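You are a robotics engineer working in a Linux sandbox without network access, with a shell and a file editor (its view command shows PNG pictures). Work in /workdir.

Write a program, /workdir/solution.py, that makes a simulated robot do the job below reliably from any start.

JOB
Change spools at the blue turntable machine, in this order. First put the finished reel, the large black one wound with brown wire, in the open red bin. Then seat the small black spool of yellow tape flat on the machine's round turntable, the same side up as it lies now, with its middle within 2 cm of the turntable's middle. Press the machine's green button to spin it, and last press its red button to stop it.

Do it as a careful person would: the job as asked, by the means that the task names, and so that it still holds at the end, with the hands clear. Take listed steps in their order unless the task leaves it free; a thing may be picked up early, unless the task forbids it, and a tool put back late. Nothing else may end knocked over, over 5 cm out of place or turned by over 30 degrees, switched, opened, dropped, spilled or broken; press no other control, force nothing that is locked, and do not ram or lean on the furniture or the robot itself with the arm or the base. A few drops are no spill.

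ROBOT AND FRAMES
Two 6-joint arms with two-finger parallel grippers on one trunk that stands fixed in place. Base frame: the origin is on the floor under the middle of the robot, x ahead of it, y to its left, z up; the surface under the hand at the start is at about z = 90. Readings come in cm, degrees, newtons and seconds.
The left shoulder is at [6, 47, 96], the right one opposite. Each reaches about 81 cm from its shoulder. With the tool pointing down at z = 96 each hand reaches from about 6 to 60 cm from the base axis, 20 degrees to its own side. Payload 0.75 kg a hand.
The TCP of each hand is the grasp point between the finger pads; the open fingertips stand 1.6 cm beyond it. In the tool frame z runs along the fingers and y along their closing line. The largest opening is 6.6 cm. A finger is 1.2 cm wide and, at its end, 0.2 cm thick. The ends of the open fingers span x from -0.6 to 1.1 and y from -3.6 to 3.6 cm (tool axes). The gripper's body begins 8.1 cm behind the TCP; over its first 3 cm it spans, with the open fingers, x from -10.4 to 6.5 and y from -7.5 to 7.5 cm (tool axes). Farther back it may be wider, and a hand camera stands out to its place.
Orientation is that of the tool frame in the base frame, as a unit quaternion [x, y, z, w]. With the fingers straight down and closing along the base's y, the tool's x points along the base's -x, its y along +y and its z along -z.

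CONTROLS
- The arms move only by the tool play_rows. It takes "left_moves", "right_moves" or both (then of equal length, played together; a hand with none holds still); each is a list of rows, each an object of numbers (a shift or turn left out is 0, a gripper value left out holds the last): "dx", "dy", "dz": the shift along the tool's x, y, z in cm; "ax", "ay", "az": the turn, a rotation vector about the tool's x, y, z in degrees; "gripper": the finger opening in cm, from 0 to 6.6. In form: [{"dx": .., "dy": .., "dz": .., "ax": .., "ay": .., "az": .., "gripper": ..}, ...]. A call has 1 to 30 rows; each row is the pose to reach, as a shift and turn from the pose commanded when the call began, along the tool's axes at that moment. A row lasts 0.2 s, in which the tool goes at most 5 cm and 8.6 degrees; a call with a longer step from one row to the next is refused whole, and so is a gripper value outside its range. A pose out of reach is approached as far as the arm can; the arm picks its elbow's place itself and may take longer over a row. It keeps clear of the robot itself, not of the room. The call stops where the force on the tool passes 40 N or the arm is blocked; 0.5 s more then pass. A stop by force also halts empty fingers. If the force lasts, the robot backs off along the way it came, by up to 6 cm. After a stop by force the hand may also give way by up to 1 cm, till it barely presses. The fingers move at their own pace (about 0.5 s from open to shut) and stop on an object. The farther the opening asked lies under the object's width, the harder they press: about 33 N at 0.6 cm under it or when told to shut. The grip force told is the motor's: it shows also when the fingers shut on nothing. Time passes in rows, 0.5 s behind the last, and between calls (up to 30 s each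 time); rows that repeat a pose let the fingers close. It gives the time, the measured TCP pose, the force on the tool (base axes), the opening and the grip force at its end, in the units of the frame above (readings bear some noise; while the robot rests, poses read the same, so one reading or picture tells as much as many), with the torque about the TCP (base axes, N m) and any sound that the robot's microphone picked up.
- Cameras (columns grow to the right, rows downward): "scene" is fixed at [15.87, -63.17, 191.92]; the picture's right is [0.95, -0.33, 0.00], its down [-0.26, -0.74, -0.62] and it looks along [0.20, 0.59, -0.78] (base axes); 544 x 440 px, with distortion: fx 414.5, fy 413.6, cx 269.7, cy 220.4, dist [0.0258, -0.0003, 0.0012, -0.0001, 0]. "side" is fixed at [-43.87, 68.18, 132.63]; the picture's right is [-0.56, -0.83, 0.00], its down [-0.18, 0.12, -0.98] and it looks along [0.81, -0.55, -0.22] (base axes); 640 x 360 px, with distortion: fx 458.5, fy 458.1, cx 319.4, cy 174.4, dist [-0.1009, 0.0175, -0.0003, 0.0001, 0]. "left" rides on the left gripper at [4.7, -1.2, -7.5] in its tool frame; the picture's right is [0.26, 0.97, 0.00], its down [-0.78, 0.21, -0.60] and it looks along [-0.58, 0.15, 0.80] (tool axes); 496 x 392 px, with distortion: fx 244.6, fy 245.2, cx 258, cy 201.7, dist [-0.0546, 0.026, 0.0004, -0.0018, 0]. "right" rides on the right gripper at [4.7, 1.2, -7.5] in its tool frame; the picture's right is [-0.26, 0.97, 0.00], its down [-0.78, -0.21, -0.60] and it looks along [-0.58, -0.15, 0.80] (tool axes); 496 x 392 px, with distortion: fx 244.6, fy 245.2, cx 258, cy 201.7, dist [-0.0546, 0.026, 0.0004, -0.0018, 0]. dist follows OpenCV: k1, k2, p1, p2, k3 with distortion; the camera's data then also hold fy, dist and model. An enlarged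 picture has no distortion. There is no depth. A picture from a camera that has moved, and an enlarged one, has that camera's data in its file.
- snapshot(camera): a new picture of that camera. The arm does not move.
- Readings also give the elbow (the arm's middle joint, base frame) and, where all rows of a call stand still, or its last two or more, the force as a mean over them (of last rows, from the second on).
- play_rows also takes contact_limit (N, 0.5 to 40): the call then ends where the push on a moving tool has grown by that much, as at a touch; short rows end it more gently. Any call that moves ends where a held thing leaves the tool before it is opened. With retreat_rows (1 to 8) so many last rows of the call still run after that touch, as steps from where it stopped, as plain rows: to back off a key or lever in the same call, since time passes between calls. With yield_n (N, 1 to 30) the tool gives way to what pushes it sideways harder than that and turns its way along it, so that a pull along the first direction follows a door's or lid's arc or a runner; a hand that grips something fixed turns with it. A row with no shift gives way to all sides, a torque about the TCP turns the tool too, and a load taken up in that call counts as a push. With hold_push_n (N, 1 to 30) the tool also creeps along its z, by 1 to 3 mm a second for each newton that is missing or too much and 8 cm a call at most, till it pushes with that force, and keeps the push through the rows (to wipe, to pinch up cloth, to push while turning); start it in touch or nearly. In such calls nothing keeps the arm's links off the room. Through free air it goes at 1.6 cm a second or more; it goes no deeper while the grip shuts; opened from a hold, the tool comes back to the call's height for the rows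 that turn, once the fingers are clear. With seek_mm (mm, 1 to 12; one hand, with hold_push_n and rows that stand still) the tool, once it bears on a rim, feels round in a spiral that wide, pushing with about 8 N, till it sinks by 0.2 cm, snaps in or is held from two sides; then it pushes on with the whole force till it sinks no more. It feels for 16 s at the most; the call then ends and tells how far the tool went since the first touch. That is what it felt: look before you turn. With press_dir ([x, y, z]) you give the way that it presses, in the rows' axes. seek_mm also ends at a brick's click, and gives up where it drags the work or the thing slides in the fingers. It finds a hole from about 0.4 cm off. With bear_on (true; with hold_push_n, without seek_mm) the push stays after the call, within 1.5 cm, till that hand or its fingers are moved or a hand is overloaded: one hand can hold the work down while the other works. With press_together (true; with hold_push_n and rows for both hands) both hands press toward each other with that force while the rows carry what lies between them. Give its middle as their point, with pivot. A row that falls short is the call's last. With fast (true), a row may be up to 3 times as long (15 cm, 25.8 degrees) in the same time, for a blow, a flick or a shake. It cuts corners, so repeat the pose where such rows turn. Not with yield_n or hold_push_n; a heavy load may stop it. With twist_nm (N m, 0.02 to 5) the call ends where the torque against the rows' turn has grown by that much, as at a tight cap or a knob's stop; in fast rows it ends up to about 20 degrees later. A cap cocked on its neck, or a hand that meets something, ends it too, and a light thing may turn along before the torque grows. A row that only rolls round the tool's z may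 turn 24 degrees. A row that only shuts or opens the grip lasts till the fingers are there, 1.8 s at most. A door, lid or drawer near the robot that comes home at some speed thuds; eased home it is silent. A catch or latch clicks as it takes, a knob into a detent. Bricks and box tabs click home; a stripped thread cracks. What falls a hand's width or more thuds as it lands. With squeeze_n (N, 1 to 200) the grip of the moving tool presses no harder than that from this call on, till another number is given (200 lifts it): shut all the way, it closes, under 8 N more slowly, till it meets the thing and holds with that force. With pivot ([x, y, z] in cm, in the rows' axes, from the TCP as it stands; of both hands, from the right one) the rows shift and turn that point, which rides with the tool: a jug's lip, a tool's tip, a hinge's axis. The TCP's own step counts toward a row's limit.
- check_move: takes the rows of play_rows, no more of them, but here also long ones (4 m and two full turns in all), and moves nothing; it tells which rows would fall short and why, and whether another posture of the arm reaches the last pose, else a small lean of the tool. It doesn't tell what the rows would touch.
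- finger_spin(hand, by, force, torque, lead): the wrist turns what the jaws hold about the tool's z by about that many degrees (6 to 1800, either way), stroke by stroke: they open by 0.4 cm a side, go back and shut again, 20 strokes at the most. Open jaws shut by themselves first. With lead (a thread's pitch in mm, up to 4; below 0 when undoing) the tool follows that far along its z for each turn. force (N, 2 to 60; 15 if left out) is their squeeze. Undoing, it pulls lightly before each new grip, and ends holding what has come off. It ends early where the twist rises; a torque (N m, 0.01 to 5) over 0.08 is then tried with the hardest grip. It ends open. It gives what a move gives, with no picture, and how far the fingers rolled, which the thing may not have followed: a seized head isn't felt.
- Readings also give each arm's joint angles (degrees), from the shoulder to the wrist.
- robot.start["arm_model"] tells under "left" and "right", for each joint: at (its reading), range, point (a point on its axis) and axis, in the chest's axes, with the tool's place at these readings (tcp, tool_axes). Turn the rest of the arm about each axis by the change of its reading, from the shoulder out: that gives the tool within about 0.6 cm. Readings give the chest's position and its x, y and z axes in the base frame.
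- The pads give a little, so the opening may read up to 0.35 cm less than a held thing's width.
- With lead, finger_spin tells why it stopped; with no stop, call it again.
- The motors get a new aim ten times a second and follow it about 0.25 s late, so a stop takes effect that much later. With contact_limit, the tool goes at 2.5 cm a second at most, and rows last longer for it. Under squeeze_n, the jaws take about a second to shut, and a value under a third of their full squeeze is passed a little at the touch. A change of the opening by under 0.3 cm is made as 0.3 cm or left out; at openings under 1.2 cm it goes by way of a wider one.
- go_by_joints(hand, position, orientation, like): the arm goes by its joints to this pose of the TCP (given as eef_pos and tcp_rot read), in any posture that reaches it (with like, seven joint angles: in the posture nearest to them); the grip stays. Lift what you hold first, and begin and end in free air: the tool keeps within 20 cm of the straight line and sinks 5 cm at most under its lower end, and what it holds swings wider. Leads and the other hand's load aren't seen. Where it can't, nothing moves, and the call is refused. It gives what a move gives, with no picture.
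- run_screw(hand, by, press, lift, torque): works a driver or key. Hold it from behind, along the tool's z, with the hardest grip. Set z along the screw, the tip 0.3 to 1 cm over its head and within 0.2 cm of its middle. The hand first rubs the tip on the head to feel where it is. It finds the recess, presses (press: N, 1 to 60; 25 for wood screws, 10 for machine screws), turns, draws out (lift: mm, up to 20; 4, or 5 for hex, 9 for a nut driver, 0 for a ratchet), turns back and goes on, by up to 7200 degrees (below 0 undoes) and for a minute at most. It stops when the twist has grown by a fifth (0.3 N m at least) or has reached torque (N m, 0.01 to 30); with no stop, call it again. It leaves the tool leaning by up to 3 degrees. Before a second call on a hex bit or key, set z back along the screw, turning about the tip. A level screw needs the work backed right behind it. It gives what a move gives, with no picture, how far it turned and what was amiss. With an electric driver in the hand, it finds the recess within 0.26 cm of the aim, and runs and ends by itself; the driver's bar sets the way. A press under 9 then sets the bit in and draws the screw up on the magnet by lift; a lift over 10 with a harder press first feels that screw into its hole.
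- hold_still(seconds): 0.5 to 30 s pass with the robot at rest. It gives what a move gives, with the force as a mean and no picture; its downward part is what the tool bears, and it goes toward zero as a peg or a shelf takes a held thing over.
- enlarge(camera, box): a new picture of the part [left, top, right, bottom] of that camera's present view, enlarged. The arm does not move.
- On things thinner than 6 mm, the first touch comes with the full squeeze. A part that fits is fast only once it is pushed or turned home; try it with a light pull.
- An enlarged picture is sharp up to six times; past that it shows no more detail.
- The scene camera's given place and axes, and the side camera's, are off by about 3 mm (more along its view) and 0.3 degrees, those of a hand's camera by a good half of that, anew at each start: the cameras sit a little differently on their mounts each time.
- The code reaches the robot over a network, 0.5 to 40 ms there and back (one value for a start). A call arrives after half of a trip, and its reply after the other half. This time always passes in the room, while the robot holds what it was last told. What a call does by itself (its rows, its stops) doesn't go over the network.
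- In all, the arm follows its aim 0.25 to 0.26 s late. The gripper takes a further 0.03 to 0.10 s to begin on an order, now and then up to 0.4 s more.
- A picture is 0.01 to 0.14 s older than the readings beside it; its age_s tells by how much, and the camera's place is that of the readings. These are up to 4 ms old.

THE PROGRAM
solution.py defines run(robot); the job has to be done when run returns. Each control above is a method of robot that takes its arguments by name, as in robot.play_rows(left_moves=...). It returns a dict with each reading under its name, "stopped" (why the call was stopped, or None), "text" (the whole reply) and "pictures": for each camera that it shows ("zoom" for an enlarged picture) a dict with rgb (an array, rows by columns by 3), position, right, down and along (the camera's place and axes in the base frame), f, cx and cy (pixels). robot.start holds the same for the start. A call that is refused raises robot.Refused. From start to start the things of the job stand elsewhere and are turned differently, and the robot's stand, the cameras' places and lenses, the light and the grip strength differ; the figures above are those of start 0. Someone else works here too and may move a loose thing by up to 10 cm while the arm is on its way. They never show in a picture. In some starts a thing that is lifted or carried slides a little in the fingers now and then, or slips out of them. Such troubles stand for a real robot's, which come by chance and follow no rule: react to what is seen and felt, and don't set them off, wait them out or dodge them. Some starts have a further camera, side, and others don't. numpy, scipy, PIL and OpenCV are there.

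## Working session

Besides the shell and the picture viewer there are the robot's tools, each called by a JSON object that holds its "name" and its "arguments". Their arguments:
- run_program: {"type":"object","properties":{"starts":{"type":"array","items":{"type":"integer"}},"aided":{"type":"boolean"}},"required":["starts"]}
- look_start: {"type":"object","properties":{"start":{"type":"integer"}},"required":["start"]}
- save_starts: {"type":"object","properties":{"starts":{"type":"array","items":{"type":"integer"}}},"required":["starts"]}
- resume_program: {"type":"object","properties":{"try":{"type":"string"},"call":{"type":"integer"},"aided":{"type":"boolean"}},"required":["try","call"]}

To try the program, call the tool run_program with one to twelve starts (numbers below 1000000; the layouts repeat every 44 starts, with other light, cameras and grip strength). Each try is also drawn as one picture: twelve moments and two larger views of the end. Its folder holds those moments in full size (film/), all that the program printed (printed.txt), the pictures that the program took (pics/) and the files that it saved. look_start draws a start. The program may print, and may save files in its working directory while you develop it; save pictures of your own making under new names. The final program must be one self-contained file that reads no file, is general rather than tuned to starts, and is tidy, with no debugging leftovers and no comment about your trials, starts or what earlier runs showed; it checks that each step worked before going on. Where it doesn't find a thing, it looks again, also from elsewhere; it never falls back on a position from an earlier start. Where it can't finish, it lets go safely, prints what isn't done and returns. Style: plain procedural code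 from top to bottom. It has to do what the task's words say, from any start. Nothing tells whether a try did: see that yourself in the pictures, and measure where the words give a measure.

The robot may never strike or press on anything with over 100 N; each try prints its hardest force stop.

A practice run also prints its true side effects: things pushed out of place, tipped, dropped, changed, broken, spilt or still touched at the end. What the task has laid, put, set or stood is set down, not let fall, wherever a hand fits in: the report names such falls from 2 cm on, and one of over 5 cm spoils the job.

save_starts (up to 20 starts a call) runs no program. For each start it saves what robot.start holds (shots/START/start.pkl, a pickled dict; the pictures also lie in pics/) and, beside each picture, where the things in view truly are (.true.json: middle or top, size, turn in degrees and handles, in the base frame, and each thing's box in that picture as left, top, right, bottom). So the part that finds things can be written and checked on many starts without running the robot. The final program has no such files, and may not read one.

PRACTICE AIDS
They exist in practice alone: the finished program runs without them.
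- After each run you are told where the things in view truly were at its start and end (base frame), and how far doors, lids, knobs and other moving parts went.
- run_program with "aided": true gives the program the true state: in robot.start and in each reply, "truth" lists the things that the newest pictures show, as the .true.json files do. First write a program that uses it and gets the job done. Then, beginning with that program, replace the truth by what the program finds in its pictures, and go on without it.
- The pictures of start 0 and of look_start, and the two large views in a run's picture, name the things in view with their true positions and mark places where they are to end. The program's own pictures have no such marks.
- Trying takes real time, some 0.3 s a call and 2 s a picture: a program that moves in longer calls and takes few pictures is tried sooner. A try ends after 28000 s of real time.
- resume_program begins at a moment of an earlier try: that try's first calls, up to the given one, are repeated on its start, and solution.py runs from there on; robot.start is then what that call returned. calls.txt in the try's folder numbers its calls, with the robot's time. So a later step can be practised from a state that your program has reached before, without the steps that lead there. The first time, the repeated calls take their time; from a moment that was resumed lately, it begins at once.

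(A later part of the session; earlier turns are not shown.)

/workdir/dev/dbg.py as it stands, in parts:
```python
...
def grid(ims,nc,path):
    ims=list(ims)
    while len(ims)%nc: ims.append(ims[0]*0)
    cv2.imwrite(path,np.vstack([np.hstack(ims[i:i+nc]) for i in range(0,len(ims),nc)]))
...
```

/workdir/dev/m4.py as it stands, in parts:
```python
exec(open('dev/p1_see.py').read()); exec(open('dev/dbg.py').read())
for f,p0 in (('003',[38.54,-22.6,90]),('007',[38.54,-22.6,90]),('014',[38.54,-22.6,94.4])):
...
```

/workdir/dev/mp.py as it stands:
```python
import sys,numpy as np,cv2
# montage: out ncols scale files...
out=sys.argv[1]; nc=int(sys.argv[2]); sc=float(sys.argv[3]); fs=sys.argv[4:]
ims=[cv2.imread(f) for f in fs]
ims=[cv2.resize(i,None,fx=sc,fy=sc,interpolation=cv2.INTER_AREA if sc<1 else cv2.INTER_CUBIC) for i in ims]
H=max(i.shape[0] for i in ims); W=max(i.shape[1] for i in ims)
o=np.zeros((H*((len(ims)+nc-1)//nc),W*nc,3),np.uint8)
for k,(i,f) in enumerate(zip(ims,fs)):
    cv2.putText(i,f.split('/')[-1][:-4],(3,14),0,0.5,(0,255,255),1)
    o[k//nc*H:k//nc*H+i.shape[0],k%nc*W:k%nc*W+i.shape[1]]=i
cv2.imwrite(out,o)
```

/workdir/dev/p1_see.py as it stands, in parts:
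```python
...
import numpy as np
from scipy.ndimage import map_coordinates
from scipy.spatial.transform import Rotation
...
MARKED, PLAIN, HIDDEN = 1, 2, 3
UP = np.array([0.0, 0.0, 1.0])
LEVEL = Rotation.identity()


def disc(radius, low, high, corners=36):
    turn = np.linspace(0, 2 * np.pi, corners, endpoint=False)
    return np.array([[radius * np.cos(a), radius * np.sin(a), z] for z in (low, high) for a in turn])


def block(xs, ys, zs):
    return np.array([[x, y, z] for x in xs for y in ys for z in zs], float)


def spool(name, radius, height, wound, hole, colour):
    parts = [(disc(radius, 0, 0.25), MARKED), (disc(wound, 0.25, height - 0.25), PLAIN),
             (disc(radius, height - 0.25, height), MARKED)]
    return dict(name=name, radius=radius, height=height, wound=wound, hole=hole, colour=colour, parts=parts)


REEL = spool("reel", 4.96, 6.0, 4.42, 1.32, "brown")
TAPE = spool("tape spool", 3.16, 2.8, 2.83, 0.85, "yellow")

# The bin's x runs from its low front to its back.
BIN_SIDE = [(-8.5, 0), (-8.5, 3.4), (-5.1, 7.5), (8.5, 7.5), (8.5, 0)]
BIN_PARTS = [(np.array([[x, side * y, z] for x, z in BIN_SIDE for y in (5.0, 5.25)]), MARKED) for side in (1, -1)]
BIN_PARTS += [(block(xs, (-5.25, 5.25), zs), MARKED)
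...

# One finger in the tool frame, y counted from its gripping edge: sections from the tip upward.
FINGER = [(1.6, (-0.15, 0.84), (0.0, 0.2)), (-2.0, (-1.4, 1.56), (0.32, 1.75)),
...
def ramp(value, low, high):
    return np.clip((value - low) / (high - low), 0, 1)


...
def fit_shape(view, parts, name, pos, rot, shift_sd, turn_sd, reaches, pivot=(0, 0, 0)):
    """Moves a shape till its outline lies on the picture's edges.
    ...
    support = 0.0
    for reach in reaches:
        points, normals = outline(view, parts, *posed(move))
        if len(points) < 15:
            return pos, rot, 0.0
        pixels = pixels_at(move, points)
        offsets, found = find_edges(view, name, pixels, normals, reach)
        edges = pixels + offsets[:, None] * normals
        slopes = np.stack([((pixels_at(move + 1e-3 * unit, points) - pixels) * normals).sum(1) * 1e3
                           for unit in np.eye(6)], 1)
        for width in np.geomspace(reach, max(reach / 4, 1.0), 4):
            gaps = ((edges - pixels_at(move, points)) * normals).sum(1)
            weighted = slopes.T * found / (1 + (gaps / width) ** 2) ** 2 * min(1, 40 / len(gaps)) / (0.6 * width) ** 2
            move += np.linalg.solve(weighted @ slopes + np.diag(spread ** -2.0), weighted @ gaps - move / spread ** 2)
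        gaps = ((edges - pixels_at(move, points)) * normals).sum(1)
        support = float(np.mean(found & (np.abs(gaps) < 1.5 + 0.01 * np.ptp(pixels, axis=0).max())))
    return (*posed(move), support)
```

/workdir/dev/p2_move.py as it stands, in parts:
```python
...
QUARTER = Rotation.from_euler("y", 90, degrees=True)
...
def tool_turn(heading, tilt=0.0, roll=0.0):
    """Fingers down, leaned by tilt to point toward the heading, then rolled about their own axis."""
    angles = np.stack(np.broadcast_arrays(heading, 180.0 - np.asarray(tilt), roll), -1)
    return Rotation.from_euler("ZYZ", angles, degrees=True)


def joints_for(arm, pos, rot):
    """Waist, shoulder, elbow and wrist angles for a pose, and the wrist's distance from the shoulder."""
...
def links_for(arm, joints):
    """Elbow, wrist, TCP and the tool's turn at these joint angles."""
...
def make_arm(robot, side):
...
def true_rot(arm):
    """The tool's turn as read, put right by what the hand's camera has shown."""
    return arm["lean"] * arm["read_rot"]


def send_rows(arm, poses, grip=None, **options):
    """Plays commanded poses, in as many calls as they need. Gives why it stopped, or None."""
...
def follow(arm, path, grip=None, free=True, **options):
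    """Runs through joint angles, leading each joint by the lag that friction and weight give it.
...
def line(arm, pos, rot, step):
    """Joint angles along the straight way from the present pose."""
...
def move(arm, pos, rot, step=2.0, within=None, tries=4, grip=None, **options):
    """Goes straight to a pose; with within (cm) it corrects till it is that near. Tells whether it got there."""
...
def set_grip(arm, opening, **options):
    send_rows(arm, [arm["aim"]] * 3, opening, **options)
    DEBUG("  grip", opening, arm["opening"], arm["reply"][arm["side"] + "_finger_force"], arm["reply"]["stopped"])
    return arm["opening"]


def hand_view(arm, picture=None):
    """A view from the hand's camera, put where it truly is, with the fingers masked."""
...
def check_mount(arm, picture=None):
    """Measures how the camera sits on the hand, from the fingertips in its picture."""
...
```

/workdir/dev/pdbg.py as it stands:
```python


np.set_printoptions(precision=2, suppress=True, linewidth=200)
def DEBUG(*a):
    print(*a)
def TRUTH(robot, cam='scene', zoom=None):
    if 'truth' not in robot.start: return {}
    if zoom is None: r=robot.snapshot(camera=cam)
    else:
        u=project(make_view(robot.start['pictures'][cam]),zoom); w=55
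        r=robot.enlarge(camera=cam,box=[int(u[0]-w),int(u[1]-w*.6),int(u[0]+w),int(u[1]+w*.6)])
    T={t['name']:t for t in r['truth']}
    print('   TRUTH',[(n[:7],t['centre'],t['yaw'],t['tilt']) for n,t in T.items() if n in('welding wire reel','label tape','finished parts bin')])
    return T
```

View /workdir/v/a.png

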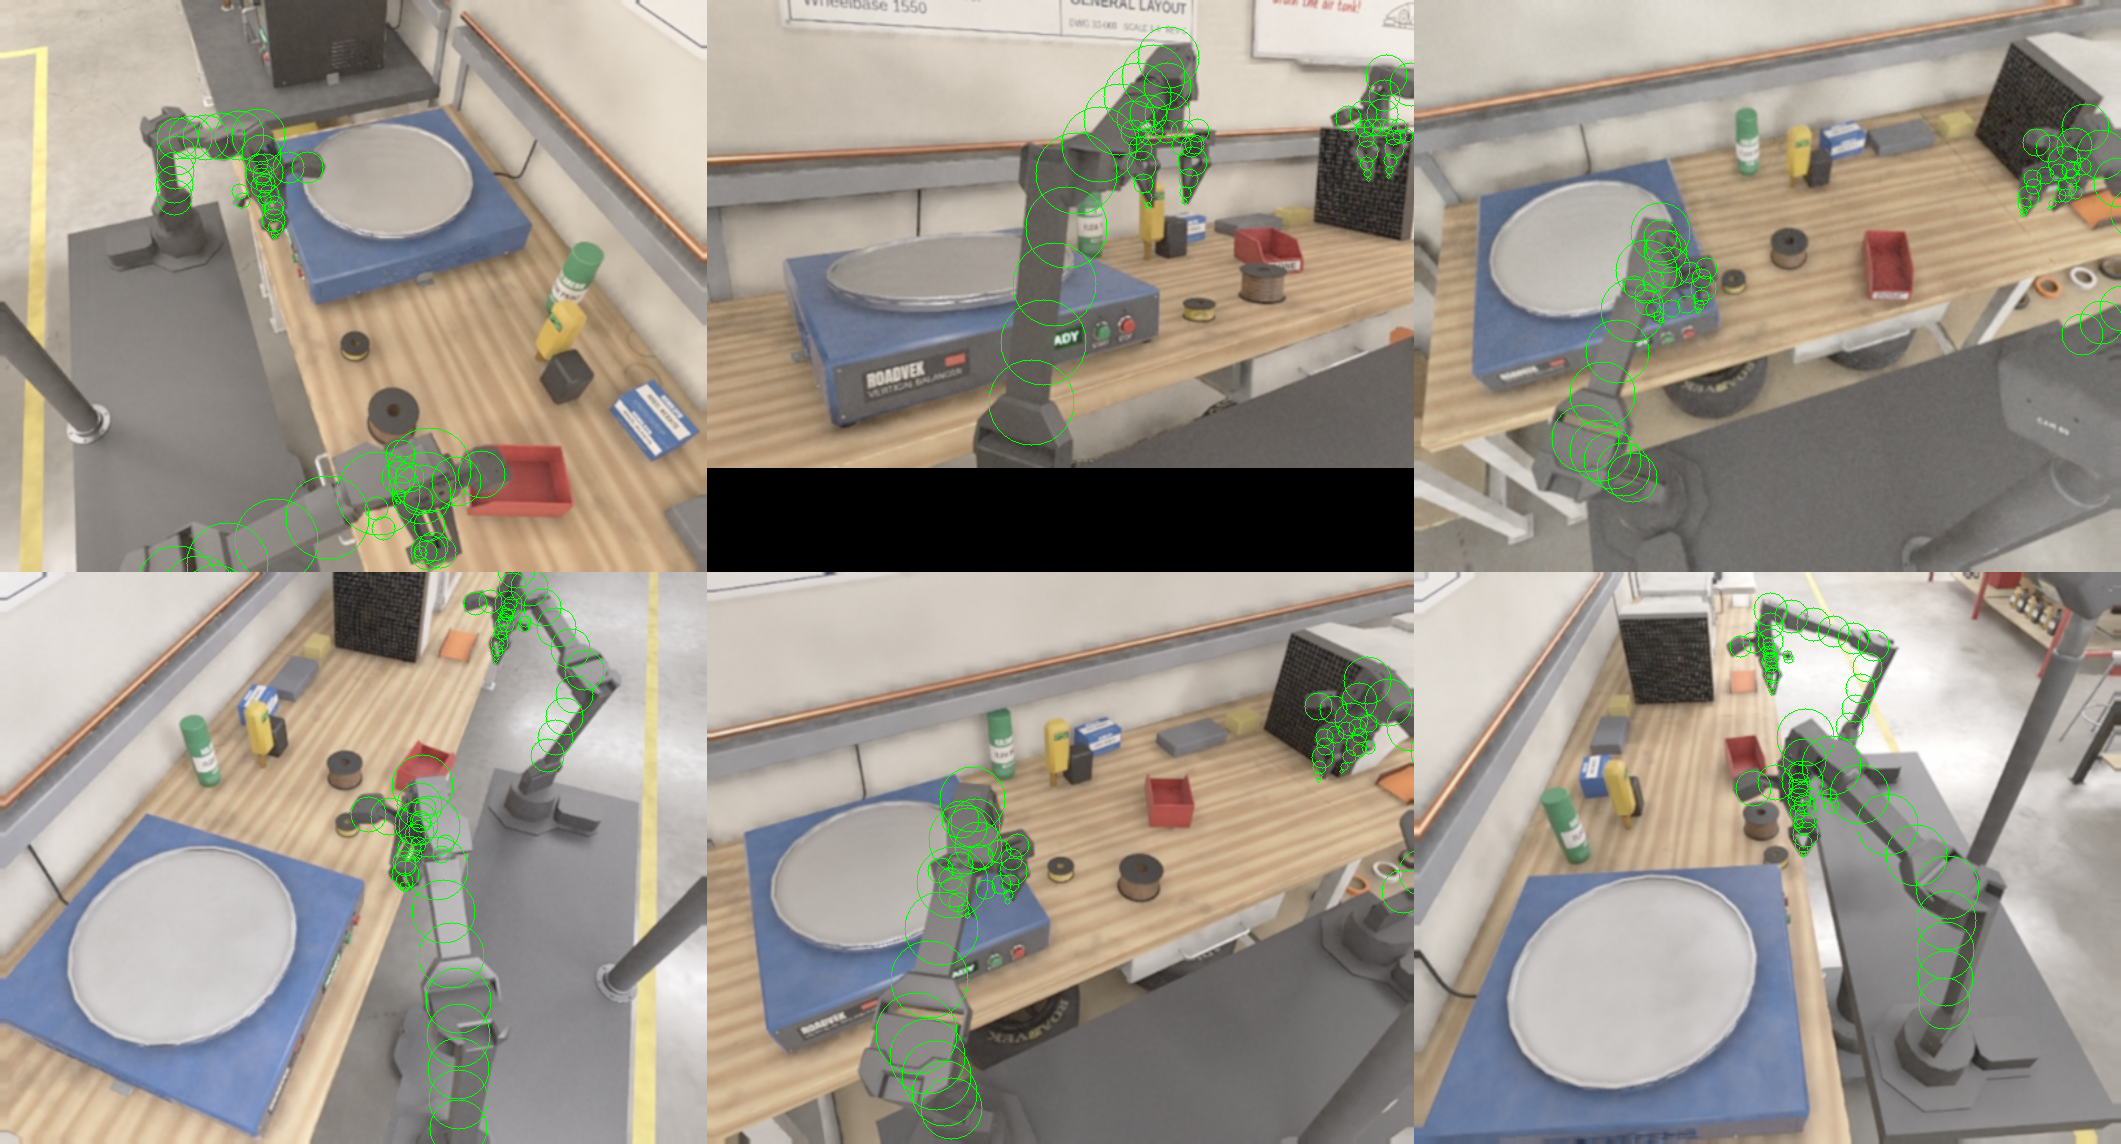

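```bash
cd /workdir; python3 - <<'EOF'
s=open('dev/p1_see.py').read()
s=s.replace('''UP = np.array([0.0, 0.0, 1.0])
LEVEL = Rotation.identity()
''','''UP = np.array([0.0, 0.0, 1.0])
LEVEL = Rotation.identity()
BENCH = 90.0


def unit(vectors):
    return vectors / (np.linalg.norm(vectors, axis=-1, keepdims=True) + 1e-9)


def bearing(vectors):
    return np.degrees(np.arctan2(vectors[..., 1], vectors[..., 0]))


def toward(headings):
    return np.stack([np.cos(np.radians(headings)), np.sin(np.radians(headings)), 0 * headings], -1)


def yawed(headings):
    return Rotation.from_rotvec(np.multiply.outer(headings, UP), degrees=True)


def choices(*ranges):
    """Every combination of the ranges' values, as one flat array for each range."""
    return [grid.ravel().astype(float) for grid in np.meshgrid(*ranges, indexing="ij")]
''')
s=s.replace("for unit in np.eye(6)], 1)","for nudge in np.eye(6)], 1)").replace("move + 1e-3 * unit,","move + 1e-3 * nudge,")
i=s.index("def spool(name"); j=s.index("# One finger in the tool frame")
s=s[:i]+'''def spool(radius, height, wound, winding):
    """A spool about its middle, with the mouth of its hub toward z."""
    half = height / 2
    parts = [(disc(radius, -half, 0.25 - half), MARKED), (disc(wound, 0.25 - half, half - 0.25), PLAIN),
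             (disc(radius, half - 0.25, half), MARKED)]
    return dict(colour="black", parts=parts, size=(radius, half), winding=winding, hull=disc(radius, -half, half, 12))


def open_bin():
    """The bin about its middle, with x from its low front, which bears a label, to its back."""
    side = [(-8.5, -3.75), (-8.5, -0.35), (-5.1, 3.75), (8.5, 3.75), (8.5, -3.75)]
    walls = [np.array([[x, way * y, z] for x, z in side for y in (4.95, 5.25)]) for way in (1, -1)]
    plates = [block(xs, (-5.25, 5.25), (-3.75, top)) for xs, top in (((-8.5, 8.5), -3.45), ((8.2, 8.5), 3.75),
                                                                     ((-8.5, -8.2), -0.35))]
    label = block((-8.51, -8.5), (-4.8, 4.8), (-3.65, -0.55))
    return dict(colour="red", parts=[(part, MARKED) for part in walls + plates] + [(label, HIDDEN)],
                size=(8.5, 5.25, 3.75), hull=np.vstack(walls))


SHAPES = {"reel": spool(4.96, 6.0, 4.42, "brown"), "tape": spool(3.16, 2.8, 2.83, "yellow"), "bin": open_bin()}

# The machine about the middle of its turntable's plate, with its buttons toward -x.
PLATE, DECK = 101.7, 100.0
MACHINE = [(block((-27.5, 27.5), (-25, 25), (-10.7, DECK - PLATE)), MARKED), (disc(21.3, -0.6, 0.6), PLAIN),
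           (block((-27.7, -27.6), (-25, 25), (-11.7, -2.2)), HIDDEN)]
BUTTONS = {"green": np.array([-29.3, -13.6, -6.7]), "red": np.array([-29.3, -18.4, -6.7])}

'''+s[j:]
open('dev/p1_see.py','w').write(s)
EOF
cat > dev/p3_plan.py <<'EOF'


# ---------------------------------------------------------------- keeping clear
# Balls (x, y, z, radius) that hold a finger, counted from its gripping edge, and the rest of the hand.
FINGER_BALLS = np.array([[0.35, 0.1, 1.15, 0.55], [0.25, 0.45, -0.1, 0.95], [0.1, 1.0, -2.2, 1.55],
                         [0.3, 1.5, -4.8, 2.3], [0.0, 1.5, -7.2, 1.8]])
HAND_BALLS = np.array([[0, y, -9.5, 1.9] for y in (-6, -3, 0, 3, 6)]
                      + [[4.9, y, -7.9, 1.5] for y in (-1.2, 1.2)]
                      + [[-4.5, 0, -12, 3.0], [-8, 0, -11, 3.0], [0, 0, -12, 3.5], [0, 0, -16, 3.5]])
JOINT_RANGE = np.array([[-150, 150], [-95, 68], [10, 168], [-170, 170], [12, 122], [-170, 170]])
FULL_STRETCH = 58.5


def carried(pos, rot, points):
    """Points given in the frames of many poses, in the base frame."""
    return pos[..., None, :] + np.einsum("...ij,nj->...ni", rot.as_matrix(), points)


def arm_balls(arm, joints, opening, load=()):
    """Middles and radii of balls that hold the arm and the points of its load."""
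    fingers = FINGER_BALLS + [0, opening / 2, 0, 0]
    balls = np.vstack([fingers, fingers * [1, -1, 1, 1], HAND_BALLS] + [np.r_[point, 0.2] for point in load])
    elbow, wrist, pos, rot = links_for(arm, joints)
    links = [a + (b - a) * share for a, b in ((wrist, elbow), (elbow, arm["shoulder"])) for share in np.arange(0, 1, 0.2)]
    return (np.concatenate([carried(pos, rot, balls[:, :3]), np.stack(links, -2)], -2),
            np.r_[balls[:, 3], np.full(len(links), 4.5)])


def solids(world, *without):
    """What stands on the bench, as boxes and drums: middle, turn and half sizes."""
    found = [(*world[name], SHAPES[name]["size"]) for name in SHAPES if name in world and name not in without]
    if "machine" in world:
        pos, rot = world["machine"]
        back_of_bench = (pos + rot.apply([30, -90, 0]), rot, (20, 60, 11))
        found += [(pos + rot.apply([-0.9, 0, -6.7]), rot, (28.4, 25, 5)), (pos - UP, rot, (21.3, 1.9)), back_of_bench]
    return found


def gap_to(points, obstacles):
    gap = points[..., 2] - BENCH
    for pos, rot, size in obstacles:
        local = np.abs((points - pos) @ rot.as_matrix())
        if len(size) == 2:
            local = np.stack([np.hypot(local[..., 0], local[..., 1]), local[..., 2]], -1)
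        beyond = local - size
        gap = np.minimum(gap, np.linalg.norm(np.maximum(beyond, 0), axis=-1) + np.minimum(beyond.max(-1), 0))
    return gap


def clearance(arm, joints, opening, obstacles, load=()):
    middles, radii = arm_balls(arm, joints, opening, load)
    return (gap_to(middles, obstacles) - radii).min(-1)


def awkwardness(arm, pos, rot, opening, obstacles, load=(), margin=2.0):
    """A cost for each pose: under 5 while it is well in reach and clear of things, over 10 when it is not."""
    joints, stretch = joints_for(arm, pos, rot)
    room = np.minimum(joints - JOINT_RANGE[:, 0], JOINT_RANGE[:, 1] - joints).min(-1)
    gap = clearance(arm, joints, opening, obstacles, load)
    return (3 * ramp(stretch, 50, FULL_STRETCH) ** 2 + 10 * np.maximum(stretch - FULL_STRETCH, 0)
            + 2 * ramp(room, 20, 0) ** 2 + 2 * np.maximum(-room, 0)
            + 3 * ramp(gap, margin, 0) ** 2 + 20 * np.maximum(-gap, 0))


def lifted(arm, joints, height, inward):
    """The joints with the hand raised to at least that height and drawn in toward the shoulder."""
    _, wrist, pos, rot = links_for(arm, joints)
    wrist = wrist - arm["shoulder"]
    rise = np.maximum(height - pos[2], 0)
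    out = np.linalg.norm(wrist[:2])
    limit = np.sqrt(np.maximum(56 ** 2 - (wrist[2] + rise) ** 2, 1))
    drawn_in = out - np.minimum(np.maximum(out - inward, min(out, 16)), np.where(rise > 0, limit, out))
    return joints_for(arm, pos + np.outer(rise, UP) - np.outer(drawn_in, unit(wrist * [1, 1, 0])), rot)[0]


def travel(arm, world, pos, rot, grip=None, step=4.0):
    """Goes to a pose by the shortest way that keeps the arm and its load clear. Tells whether it got there."""
    for _ in range(3):
        first, last = arm["joints"], joints_for(arm, pos, arm["lean"].inv() * rot)[0]
        heights, out_first, out_last = choices(BENCH + np.array([0, 6, 10, 14, 18, 22, 27, 33]), *[(0, 7, 15, 25)] * 2)
        stops = np.stack(np.broadcast_arrays(first, lifted(arm, first, heights, out_first),
                                             lifted(arm, last, heights, out_last), last), 1)
        ways = interp1d([0, 1, 4, 5], stops, axis=1)(np.linspace(0, 5, 41))
        joints = ways.reshape(-1, 6)
        name, load = arm.get("holds"), ()
        if name:
            load = arm["load"][0] + arm["load"][1].apply(SHAPES[name]["hull"])
        opening = max(arm["opening"], grip or 0)
        gap = clearance(arm, joints, opening, solids(world, name), load).reshape(len(ways), -1)
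        places = links_for(arm, joints)[2].reshape(len(ways), -1, 3)
        run = np.c_[np.zeros(len(ways)), np.cumsum(np.linalg.norm(np.diff(places, axis=1), axis=2), 1)]
        wanted = np.minimum(3.0, np.minimum(gap[:, :1] + 0.3 * run, gap[:, -1:] + 0.3 * (run[:, -1:] - run)))
        short = np.maximum(wanted - gap, 0).max(1)
        best = np.argmin(run[:, -1] + 40 * short)
        DEBUG("  travel", arm["side"], pos, "h", heights[best], out_first[best], out_last[best], "short %.1f gap %.1f" % (short[best], gap[best].min()), last.round(0))
        if short[best] > 2.5:
            return False
        path = []
        for a, b in zip(stops[best], stops[best, 1:]):
            length = np.linalg.norm(links_for(arm, a)[2] - links_for(arm, b)[2])
            path += list(np.linspace(a, b, int(max(length, np.abs(b - a).max() / 1.8) / step) + 2)[1:])
        stopped = follow(arm, path, grip)
        if not stopped:
            return True
        DEBUG("  stopped", stopped[:100])
    return False
EOF
sed -i 's/^from scipy.ndimage import map_coordinates/from scipy.interpolate import interp1d\nfrom scipy.ndimage import map_coordinates/' dev/p1_see.py
cat > dev/build.sh <<'EOF'
#!/bin/bash
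cd /workdir; cat dev/p1_see.py dev/p2_move.py dev/p3_plan.py dev/pdbg.py "$@" > solution.py; python3 -m py_compile solution.py
EOF
cat > dev/e7.py <<'EOF'


def measure(arm,world,name,wide=True,flat=True):
    v=hand_view(arm); p0,r0=world[name]
    p,rot,sup=fit_shape(v,SHAPES[name]['parts'],'black',p0,r0,1.0,[3,3,0 if flat else 6],[30,20,10,5,3] if wide else [10,5,3])
    ax=rot.apply(UP); want=UP if flat else unit(ax*[1,1,0]); fix=Rotation.from_rotvec(np.cross(ax,want))
    arm['lean']=fix*arm['lean']; p=arm['pos']+fix.apply(p-arm['pos']); world[name]=p,fix*rot
    print('  seen',p,round(bearing(want)),'lean',arm['lean'].as_rotvec(degrees=True),round(sup,2))
def wall_pose(reel,heading,tilt,side):
    rot=tool_turn(heading[0],tilt,heading[1])
    tip=reel+np.multiply.outer(1.6+0.014*tilt,UP)+(0.02*tilt-0.08)*toward(np.array(heading[0]))
    return tip-rot.apply([0.35,side*2.9,1.6]),rot
def tipping(arm,side,yaw,spot,shares):
    """tool poses"""
    c0=arm['pos']+true_rot(arm).apply(arm['load'][0]); outer=unit(true_rot(arm).apply([0,-side,0])*[1,1,0])
    yaw,s=[a.ravel() for a in np.broadcast_arrays(yaw[:,None],shares)]; th=np.radians(84)*s
    turn=yawed(yaw*s)*Rotation.from_rotvec(np.outer(th,np.cross(outer,UP)))
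    c=c0+(np.repeat(spot,len(shares),0)-c0)*s[:,None]; c[:,2]=BENCH+2+5*np.sin(th)+3*np.cos(th)
    rot=turn*true_rot(arm)
    return c-rot.apply(arm['load'][0]),rot
def run(robot):
    arm=make_arm(robot,'right'); check_mount(arm,robot.start['pictures']['right'])
    T=TRUTH(robot); g=lambda n:np.array(T[n]['centre'])
    world=dict(reel=(g('welding wire reel'),LEVEL),tape=(g('label tape'),LEVEL),bin=(g('finished parts bin'),yawed(T['finished parts bin']['yaw']+90)),machine=(np.array(T['wheel balancer table top']['top']),LEVEL))
    d=world['reel'][0]-arm['shoulder']; hd=bearing(d); D=np.linalg.norm(d[:2]); tilt=0 if D<49 else 20 if D<57 else 35 if D<66 else 45; side=1
    def target(back):
        p,R=wall_pose(world['reel'][0],(hd,0),tilt,side); return p-R.apply([0,0,back]),R
    travel(arm,world,*target(7),grip=5.6); measure(arm,world,'reel')
    move(arm,*target(2.6),within=0.15); measure(arm,world,'reel',False)
    move(arm,*target(2.4),within=0.12,step=.5)
    move(arm,*target(0),step=0.5,free=False); R=true_rot(arm)
    set_grip(arm,0); p0=arm['pos']
    move(arm,p0+[0,0,2],R,step=1); world['reel']=world['reel'][0]+arm['pos']-p0,LEVEL
    def held():
        p,rot,sup=fit_shape(hand_view(arm),SHAPES['reel']['parts'],'black',*world['reel'],1.0,[3,3,3],[20,10,5,3])
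        arm['load']=true_rot(arm).inv().apply(p-arm['pos']),true_rot(arm).inv()*rot; arm['holds']='reel'; print('held',arm['load'][0],arm['load'][1].apply(UP),sup)
    held()
    m=world['machine'][0]
    x,y,yaw=choices(m[0]+np.arange(-24,0,4),np.arange(-50,m[1]-30,4),np.arange(-180,181,20))
    spot=np.c_[x,y,0*x]; sh=np.linspace(0.1,1,10)
    pos,rot=tipping(arm,side,yaw,spot,sh); load=arm['load'][0]+arm['load'][1].apply(SHAPES['reel']['hull'])
    cost=awkwardness(arm,pos,rot,4,solids(world,'reel'),load).reshape(len(x),-1)
    J=joints_for(arm,pos,rot)[0].reshape(len(x),-1,6); jump=np.abs(np.diff(J,axis=1)).max((1,2))
    far=np.linalg.norm(spot[:,:2]-arm['shoulder'][:2],axis=1)
    room=gap_to(spot+[0,0,150],[(p*[1,1,0]+[0,0,150],r,s) for p,r,s in solids(world,'reel')])
    total=cost.max(1)+jump/15+5*ramp(far,46,56)+5*ramp(room,14,6)+0.05*np.linalg.norm((spot-world['reel'][0])[:,:2],axis=1)
    b=np.argmin(total); print('stand',spot[b],yaw[b],cost[b],jump[b],total[b],J[b].round(0))
    pos,rot=tipping(arm,side,yaw[b:b+1],spot[b:b+1],np.linspace(0,1,25)[1:])
    print(follow(arm,joints_for(arm,pos,arm['lean'].inv()*rot)[0]),arm['opening']); R=rot[-1]; P=pos[-1]
    world['reel']=arm['pos']+true_rot(arm).apply(arm['load'][0]),true_rot(arm)*arm['load'][1]; print('think',world['reel'][0]); held(); TRUTH(robot,'side',world['reel'][0])
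    move(arm,P-[0,0,2.2],R,step=0.4,free=False,tries=1); TRUTH(robot,'side',world['reel'][0])
    set_grip(arm,5.4); TRUTH(robot,'side',world['reel'][0]); arm['holds']=None
    ax=unit(world['reel'][1].apply(UP)*[1,1,0]); world['reel']=spot[b]+[0,0,95]+0.5*ax,yawed(bearing(ax))*QUARTER
    move(arm,arm['pos']-R.apply([0,0,4]),R,step=0.7); TRUTH(robot,'side',world['reel'][0]); measure(arm,world,'reel',True,False)
    # face grasp
    def face(back,h,tilt=0):
        c,r=world['reel']; R=tool_turn(bearing(r.apply(UP))+h,tilt,0); return c-R.apply([0.35,0,4.4+back]),R
    h=min((90,-90),key=lambda h:awkwardness(arm,*face(7,h),6.6,solids(world)))
    travel(arm,world,*face(7,h),grip=6.6); TRUTH(robot); measure(arm,world,'reel',True,False)
    move(arm,*face(3.2,h),within=0.15); measure(arm,world,'reel',False,False)
    move(arm,*face(2.8,h),within=0.1,step=.5); measure(arm,world,'reel',False,False)
    move(arm,*face(0,h),step=0.5,free=False); TRUTH(robot,'side',world['reel'][0]); R=true_rot(arm)
    set_grip(arm,0); p0=arm['pos']
    move(arm,p0+[0,0,2],R,step=1); world['reel']=world['reel'][0]+arm['pos']-p0,world['reel'][1]; held()
    bp,br=world['bin']; bh=bearing(br.apply([1,0,0]))
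    H,tl,ln=choices([bh,bh+180],[-30,-15,0,15,30],[-20,-10,0,10,20]); RR=yawed(H)*Rotation.from_euler('x',ln[:,None],degrees=True)*tool_turn(0*H,tl)
    c=awkwardness(arm,bp+[0,0,10]-RR.apply(arm['load'][0]),RR,6,solids(world,'reel'))+abs(tl)/30+abs(ln)/10; b=np.argmin(c); R=RR[int(b)]; print('bin',H[b],tl[b],ln[b],c[b])
    travel(arm,world,bp+[0,0,10.5]-R.apply(arm['load'][0]),R); TRUTH(robot); robot.snapshot(camera='right')
    move(arm,bp+[0,0,1.6]-R.apply(arm['load'][0]),R,step=0.7,free=False,tries=1); TRUTH(robot,'side',bp)
    set_grip(arm,6.6); arm['holds']=None; move(arm,arm['pos']+[0,0,7],R,step=1); TRUTH(robot,'side',bp); robot.snapshot(camera='right')
EOF
dev/build.sh dev/e7.py
```

```text
(no output)
```

{"name": "run_program", "arguments": {"starts": [0], "aided": true}}

```text
start 0: the program ran to its end; ended at 45 s after 42 calls; force stops 0; side effects: spool was dropped, not set down; welding wire reel was let fall 9 cm into its place; picture: runs/010_start0/film.png
truly, at the start (base frame, cm): welding wire reel middle [38.9, -23.1, 93.0], turned -127.0 degrees; finished parts bin middle [55.1, -42.0, 93.7], turned -110.0 degrees; label tape middle [37.6, -4.4, 91.4], turned -126.0 degrees; wheel balancer table top top [60.0, 35.0, 101.7], turned -90.0 degrees; wheel balancer start button middle [31.2, 21.4, 95.0], slid to -0.0 (shut 0.0, open 0.4); wheel balancer stop button middle [31.2, 16.6, 95.0], slid to -0.0 (shut 0.0, open 0.4); wheel balancer table middle [60.0, 35.0, 101.1], turned to 0.0 degrees (shut 0.0, open 360.0); aero bench drawer middle [43.3, -30.0, 77.3], slid to 0.0 (shut 0.0, open 35.1)
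truly, at the end (base frame, cm): welding wire reel middle [30.8, -25.2, 94.9], turned -74.0 degrees; finished parts bin middle [55.1, -42.0, 93.7], turned -110.0 degrees; label tape middle [37.6, -4.4, 91.4], turned -126.0 degrees; wheel balancer table top top [60.0, 35.0, 101.7], turned -90.0 degrees; wheel balancer start button middle [31.2, 21.4, 95.0], slid to -0.0 (shut 0.0, open 0.4); wheel balancer stop button middle [31.2, 16.6, 95.0], slid to -0.0 (shut 0.0, open 0.4); cordless inflator middle [75.0, -24.2, 100.0], turned -90.0 degrees; aero bench drawer middle [43.3, -30.0, 77.3], slid to 0.0 (shut 0.0, open 35.1); wheel weights box middle [86.7, -40.3, 93.5], turned -85.0 degrees; cradle block middle [84.0, -65.0, 92.0]; wheel balancer table middle [60.0, 35.0, 101.1], turned to 0.0 degrees (shut 0.0, open 360.0)
truly, parts that move: wheel balancer start button slides from 0 (shut) to 4 (open) mm: -0 at the start, -0 to -0 on the way, -0 at the end; wheel balancer stop button slides from 0 (shut) to 4 (open) mm: -0 at the start, -0 to -0 on the way, -0 at the end; wheel balancer table turns from 0 (shut) to 360 (open) degrees: 0 at the start, 0 to 0 on the way, 0 at the end; aero bench drawer slides from 0 (shut) to 351 (open) mm: 0 at the start, 0 to 0 on the way, 0 at the end
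.4] [0.1, 2.9, 2.8] 41.2 
   TRUTH [('welding', [40.8, -21.5, 96.1], -123.0, 86), ('finishe', [55.1, -42.0, 93.7], -110.0, 0), ('label t', [37.6, -4.4, 91.4], -126.0, 0)]
  grip 5.4 5.41 0.7 None
   TRUTH [('welding', [40.5, -21.4, 95.2], -125.0, 85), ('finishe', [55.1, -42.0, 93.7], -110.0, 0), ('label t', [37.6, -4.4, 91.4], -126.0, 0)]
  move right [ 34.57 -18.06  98.66] err [ 0.15 -0.13 -0.16] [-0.3  0.1 -0.4] [-1.9, -14.8, 1.3] 42.2 
   TRUTH [('welding', [37.3, -19.4, 95.3], -125.0, 82), ('finishe', [55.1, -42.0, 93.7], -110.0, 0), ('label t', [37.6, -4.4, 91.4], -126.0, 0)]
  seen [ 37.33 -20.35  94.81] 146 lean [-6.3  -4.25 -0.15] 0.98
  travel right [ 37.52 -20.06 106.21] h 112.0 0.0 0.0 short 0.9 gap -0.9 [ 37.  22.  65.   8.  93. -19.]
   TRUTH [('welding', [30.8, -25.1, 95.0], -75.0, 90), ('finishe', [55.1, -42.0, 93.7], -110.0, 0), ('label t', [37.6, -4.4, 91.4], -126.0, 0)]
  seen [ 37.57 -20.41  94.79] 146 lean [-6.65 -4.78 -0.16] 0.02
  move right [ 37.76 -20.12 102.39] err [0.11 0.07 0.13] [ 0.3 -0.2 -0. ] [1.8, 2.0, 6.9] 49.3 
  seen [ 37.57 -19.86  94.86] 145 lean [-6.46 -4.51 -0.15] 0.03
  move right [ 37.77 -19.58 102.06] err [ 0.01 -0.08  0.03] [-0.4 -0.5  0.1] [1.6, -0.2, 6.7] 49.4 
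  seen [ 37.45 -19.51  94.9 ] 144 lean [-6.05 -3.93 -0.14] 0.03
  move right [ 37.65 -19.22  99.3 ] err [-0.16 -0.08 -0.01] [-0.3 -0.1 -0.1] [2.9, 0.8, 6.7] 48.1 
   TRUTH [('welding', [30.8, -25.2, 94.9], -74.0, 91), ('finishe', [55.1, -42.0, 93.7], -110.0, 0), ('label t', [37.6, -4.4, 91.4], -126.0, 0)]
  grip 0 0.0 26.2 None
  move right [ 37.53 -19.27 101.01] err [ 0.05  0.05 -0.06] [0.1 0.1 0. ] [0.3, -0.3, -7.8] 48.9 
held [0.06 0.12 4.12] [0.   1.   0.01] 0.07377049180327869
bin -19.999999999999996 30.0 0.0 1.0
  travel right [ 53.17 -41.43 107.79] h 112.0 0.0 0.0 short 0.0 gap 1.3 [10. 18. 70. -9. 69. 33.]
   TRUTH [('welding', [30.8, -25.2, 94.9], -74.0, 91), ('finishe', [55.1, -42.0, 93.7], -110.0, 0), ('label t', [37.6, -4.4, 91.4], -126.0, 0)]
  move right [ 53.17 -41.43  98.89] err [-0.03 -0.15  0.24] [ 0.  -0.  -0.1] [2.5, 1.5, 6.8] 43.8 
   TRUTH [('welding', [30.8, -25.2, 94.9], -74.0, 91), ('finishe', [55.1, -42.0, 93.7], -110.0, 0), ('label t', [37.6, -4.4, 91.4], -126.0, 0)]
  grip 6.6 6.58 0.0 None
  move right [ 53.14 -41.66 105.86] err [-0.17  0.11  0.04] [0.5 0.  0.2] [1.0, 0.3, -9.9] 47.3 
   TRUTH [('welding', [30.8, -25.2, 94.9], -74.0, 91), ('finishe', [55.1, -42.0, 93.7], -110.0, 0), ('label t', [37.6, -4.4, 91.4], -126.0, 0)]
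```

```bash
cd /workdir; head -32 runs/010_start0/printed.txt | cut -c1-200; python3 dev/mp.py v/a.png 3 0.9 $(ls runs/010_start0/pics/*.png | sed -n '8,16p')
```

```text
mount right [ 0.05 -0.01 -0.03] 0.952
   TRUTH [('welding', [38.9, -23.1, 93.0], -127.0, 0), ('finishe', [55.1, -42.0, 93.7], -110.0, 0), ('label t', [37.6, -4.4, 91.4], -126.0, 0)]
  travel right [ 40.82 -25.29 103.2 ] h 90.0 0.0 0.0 short 0.0 gap 5.5 [32. 21. 71.  0. 87. -4.]
  seen [ 38.77 -22.54  93.13] 0 lean [-1.59  0.17  0.  ] 0.98
  move right [ 40.7  -24.73  98.93] err [-0.07 -0.12 -0.11] [-0.4  0.1  0.2] [2.3, 1.4, 6.6] 47.2 
  seen [ 38.69 -22.67  93.03] 0 lean [-2.75  0.97  0.01] 1.0
  move right [ 40.61 -24.86  98.63] err [ 0.03 -0.13 -0.07] [-0.1 -0.2 -0.1] [15.6, 10.7, 2.8] 46.9 
  move right [ 40.61 -24.86  98.63] err [-0.05  0.05  0.  ] [-0.   0.  -0.1] [-12.9, -9.0, -6.2] 46.9 
  move right [ 40.61 -24.86  96.23] err [-0.08  0.02 -0.01] [-0.  0.  0.] [1.8, 1.8, 6.0] 45.8 
  grip 0 3.78 32.7 None
  move right [ 40.56 -24.89  98.2 ] err [-0.21  0.   -0.38] [-0.2  0.3  0.1] [1.4, 0.0, -12.6] 46.7 
held [0.22 2.98 3.11] [ 0. -0. -1.] 1.0
stand [ 40. -22.   0.] 20.0 [0.03 0.02 0.02 0.02 0.02 0.02 0.01 0.01 0.01 0.01] 8.420734647937557 0.6707460386088799 [[ 38.  22.  78.  -9.  80.   1.]
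 [ 42.  22.  77. -17.  82.   5.]
 [ 47.  23.  77. -25.  83.   8.]
 [ 51.  23.  78. -33.  85.  12.]
 [ 55.  24.  80. -41.  86.  16.]
 [ 59.  25.  82. -49.  87.  20.]
 [ 62.  27.  85. -57.  89.  24.]
 [ 64.  29.  88. -64.  91.  29.]
 [ 66.  31.  91. -71.  93.  34.]
 [ 68.  35.  94. -78.  96.  39.]]
None 3.78
think [ 39.98 -22.14  96.98]
held [0.23 2.89 3.13] [ 0. -0. -1.] 0.9122807017543859
   TRUTH [('welding', [40.6, -21.7, 98.0], -123.0, 86), ('finishe', [55.1, -42.0, 93.7], -110.0, 0), ('label t', [37.6, -4.4, 91.4], -126.0, 0)]
  move right [ 37.82 -20.25  98.37] err [ 0.06 -0.02 -0.05] [-0.2 -0.1  0.4] [0.1, 2.9, 2.8] 41.2 
   TRUTH [('welding', [40.8, -21.5, 96.1], -123.0, 86), ('finishe', [55.1, -42.0, 93.7], -110.0, 0), ('label t', [37.6, -4.4, 91.4], -126.0, 0)]
  grip 5.4 5.41 0.7 None
   TRUTH [('welding', [40.5, -21.4, 95.2], -125.0, 85), ('finishe', [55.1, -42.0, 93.7], -110.0, 0), ('label t', [37.6, -4.4, 91.4], -126.0, 0)]
  move right [ 34.57 -18.06  98.66] err [ 0.15 -0.13 -0.16] [-0.3  0.1 -0.4] [-1.9, -14.8, 1.3] 42.2 
   TRUTH [('welding', [37.3, -19.4, 95.3], -125.0, 82), ('finishe', [55.1, -42.0, 93.7], -110.0, 0), ('label t', [37.6, -4.4, 91.4], -126.0, 0)]
```

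View /workdir/v/a.png

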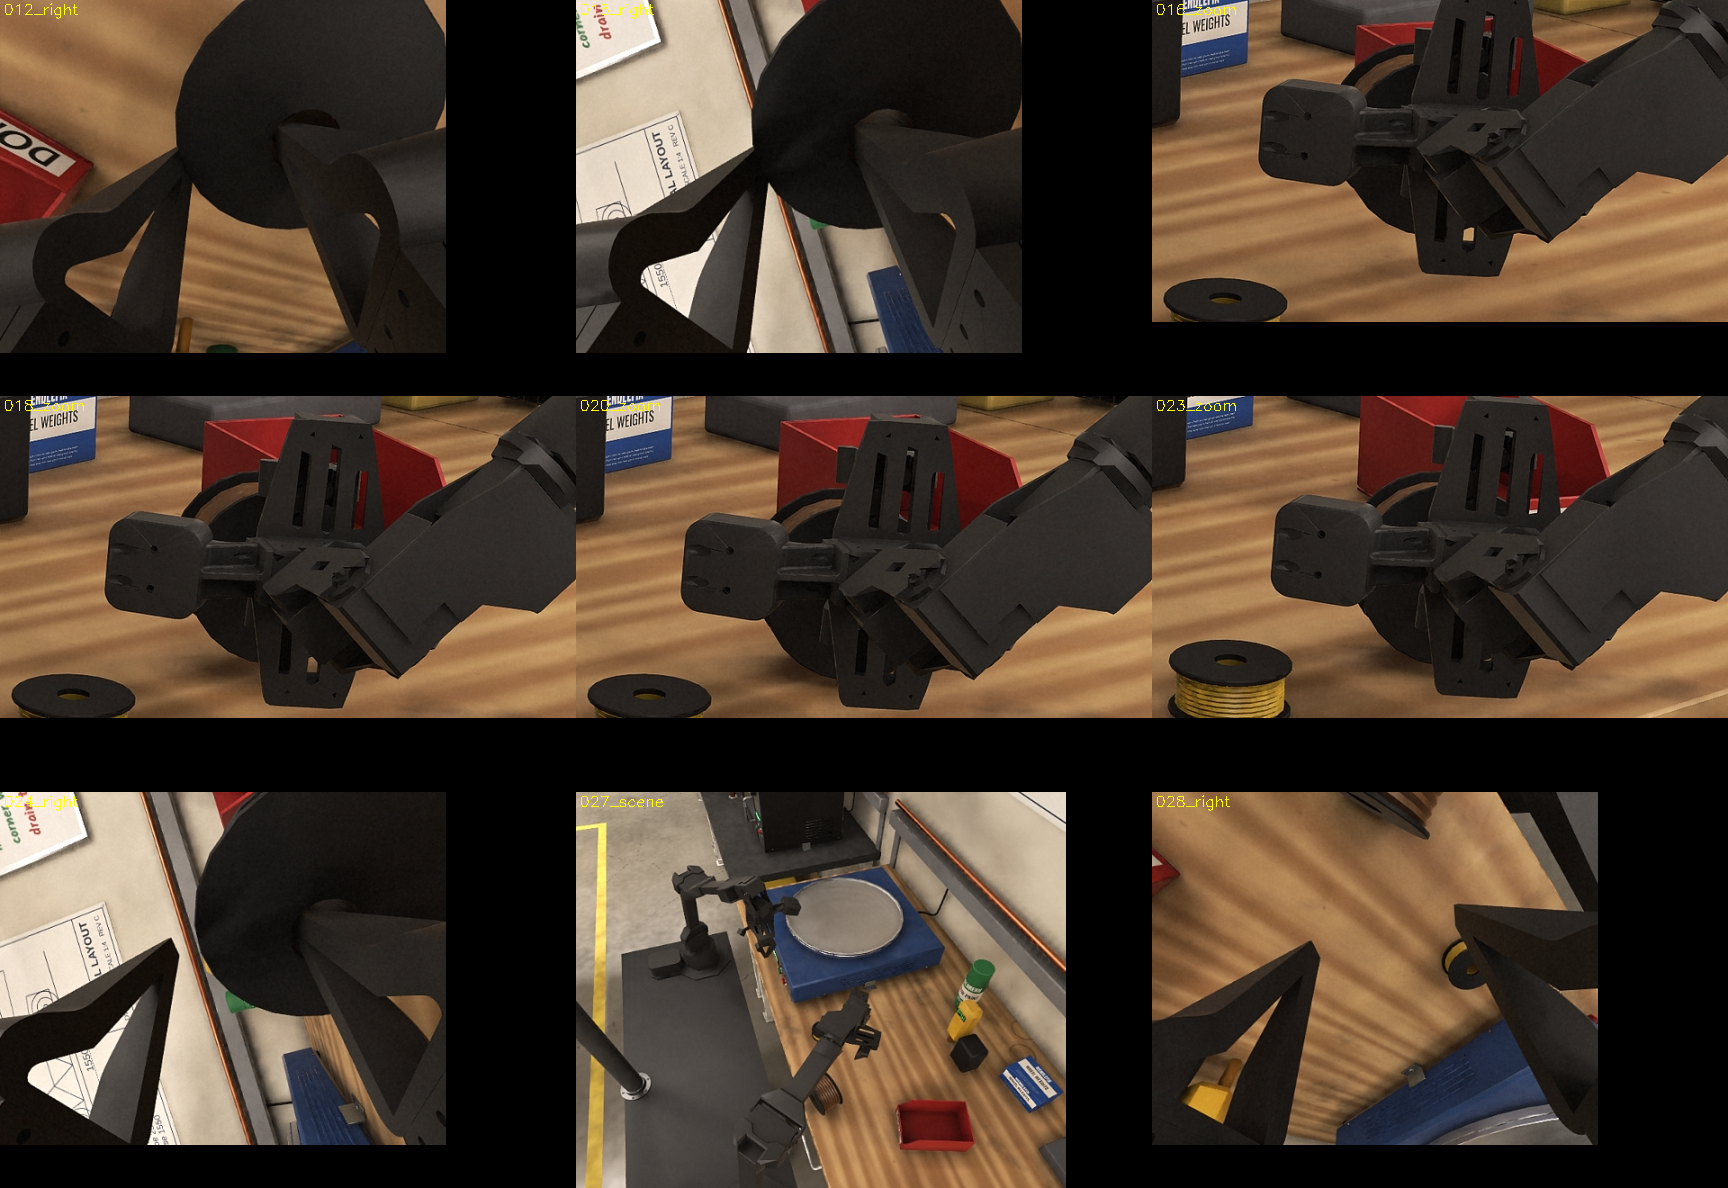

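```bash
cd /workdir; cat >> dev/p3_plan.py <<'EOF'


def lower_to_touch(arm, expected, beyond):
    """Lowers the hand in short steps till it stays behind its aim, then eases off. Gives how far it sank."""
    start, rot = arm["pos"], true_rot(arm)
    depth = max(expected - 1.2, 0.6)
    while depth < expected + beyond:
        aim = start - depth * UP
        stopped = follow(arm, line(arm, aim, rot, 0.5), free=False)
        DEBUG("  lower", depth, arm["pos"] - aim, (stopped or "")[:60])
        if stopped or arm["pos"][2] - aim[2] > 0.4:
            send_rows(arm, [(arm["aim"][0] + 0.8 * (arm["pos"][2] - aim[2]) * (not stopped) * UP, arm["aim"][1])])
            break
        depth += 0.6
    return start[2] - arm["pos"][2]
EOF
python3 - <<'EOF'
s=open('dev/e7.py').read()
s=s.replace("move(arm,P-[0,0,2.2],R,step=0.4,free=False,tries=1);","print(lower_to_touch(arm,2,2.5));")
s=s.replace("set_grip(arm,5.4); TRUTH","follow(arm,line(arm,arm['pos']-R.apply([0,0,0.5]),R,0.2),6.6,free=False); TRUTH")
s=s.replace("TRUTH(robot,'side',world['reel'][0]); measure(arm,world,'reel',True,False)\n","TRUTH(robot,'side',world['reel'][0]); L=arm['lean']; measure(arm,world,'reel',True,False); arm['lean']=L\n")
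s=s.replace("move(arm,bp+[0,0,1.6]-R.apply(arm['load'][0]),R,step=0.7,free=False,tries=1);","print(lower_to_touch(arm,8.9,2));")
open('dev/e7.py','w').write(s)
s=open('dev/pdbg.py').read()
s=s.replace("[(n[:7],t['centre'],t['yaw'],t['tilt']) for n,t in T.items() if n in('welding wire reel','label tape','finished parts bin')]","*[(n[:4],*t['centre'],t['yaw'],t['tilt']) for n,t in T.items() if n in('welding wire reel','label tape','finished parts bin')]")
open('dev/pdbg.py','w').write(s)
EOF
dev/build.sh dev/e7.py
```

```text
(no output)
```

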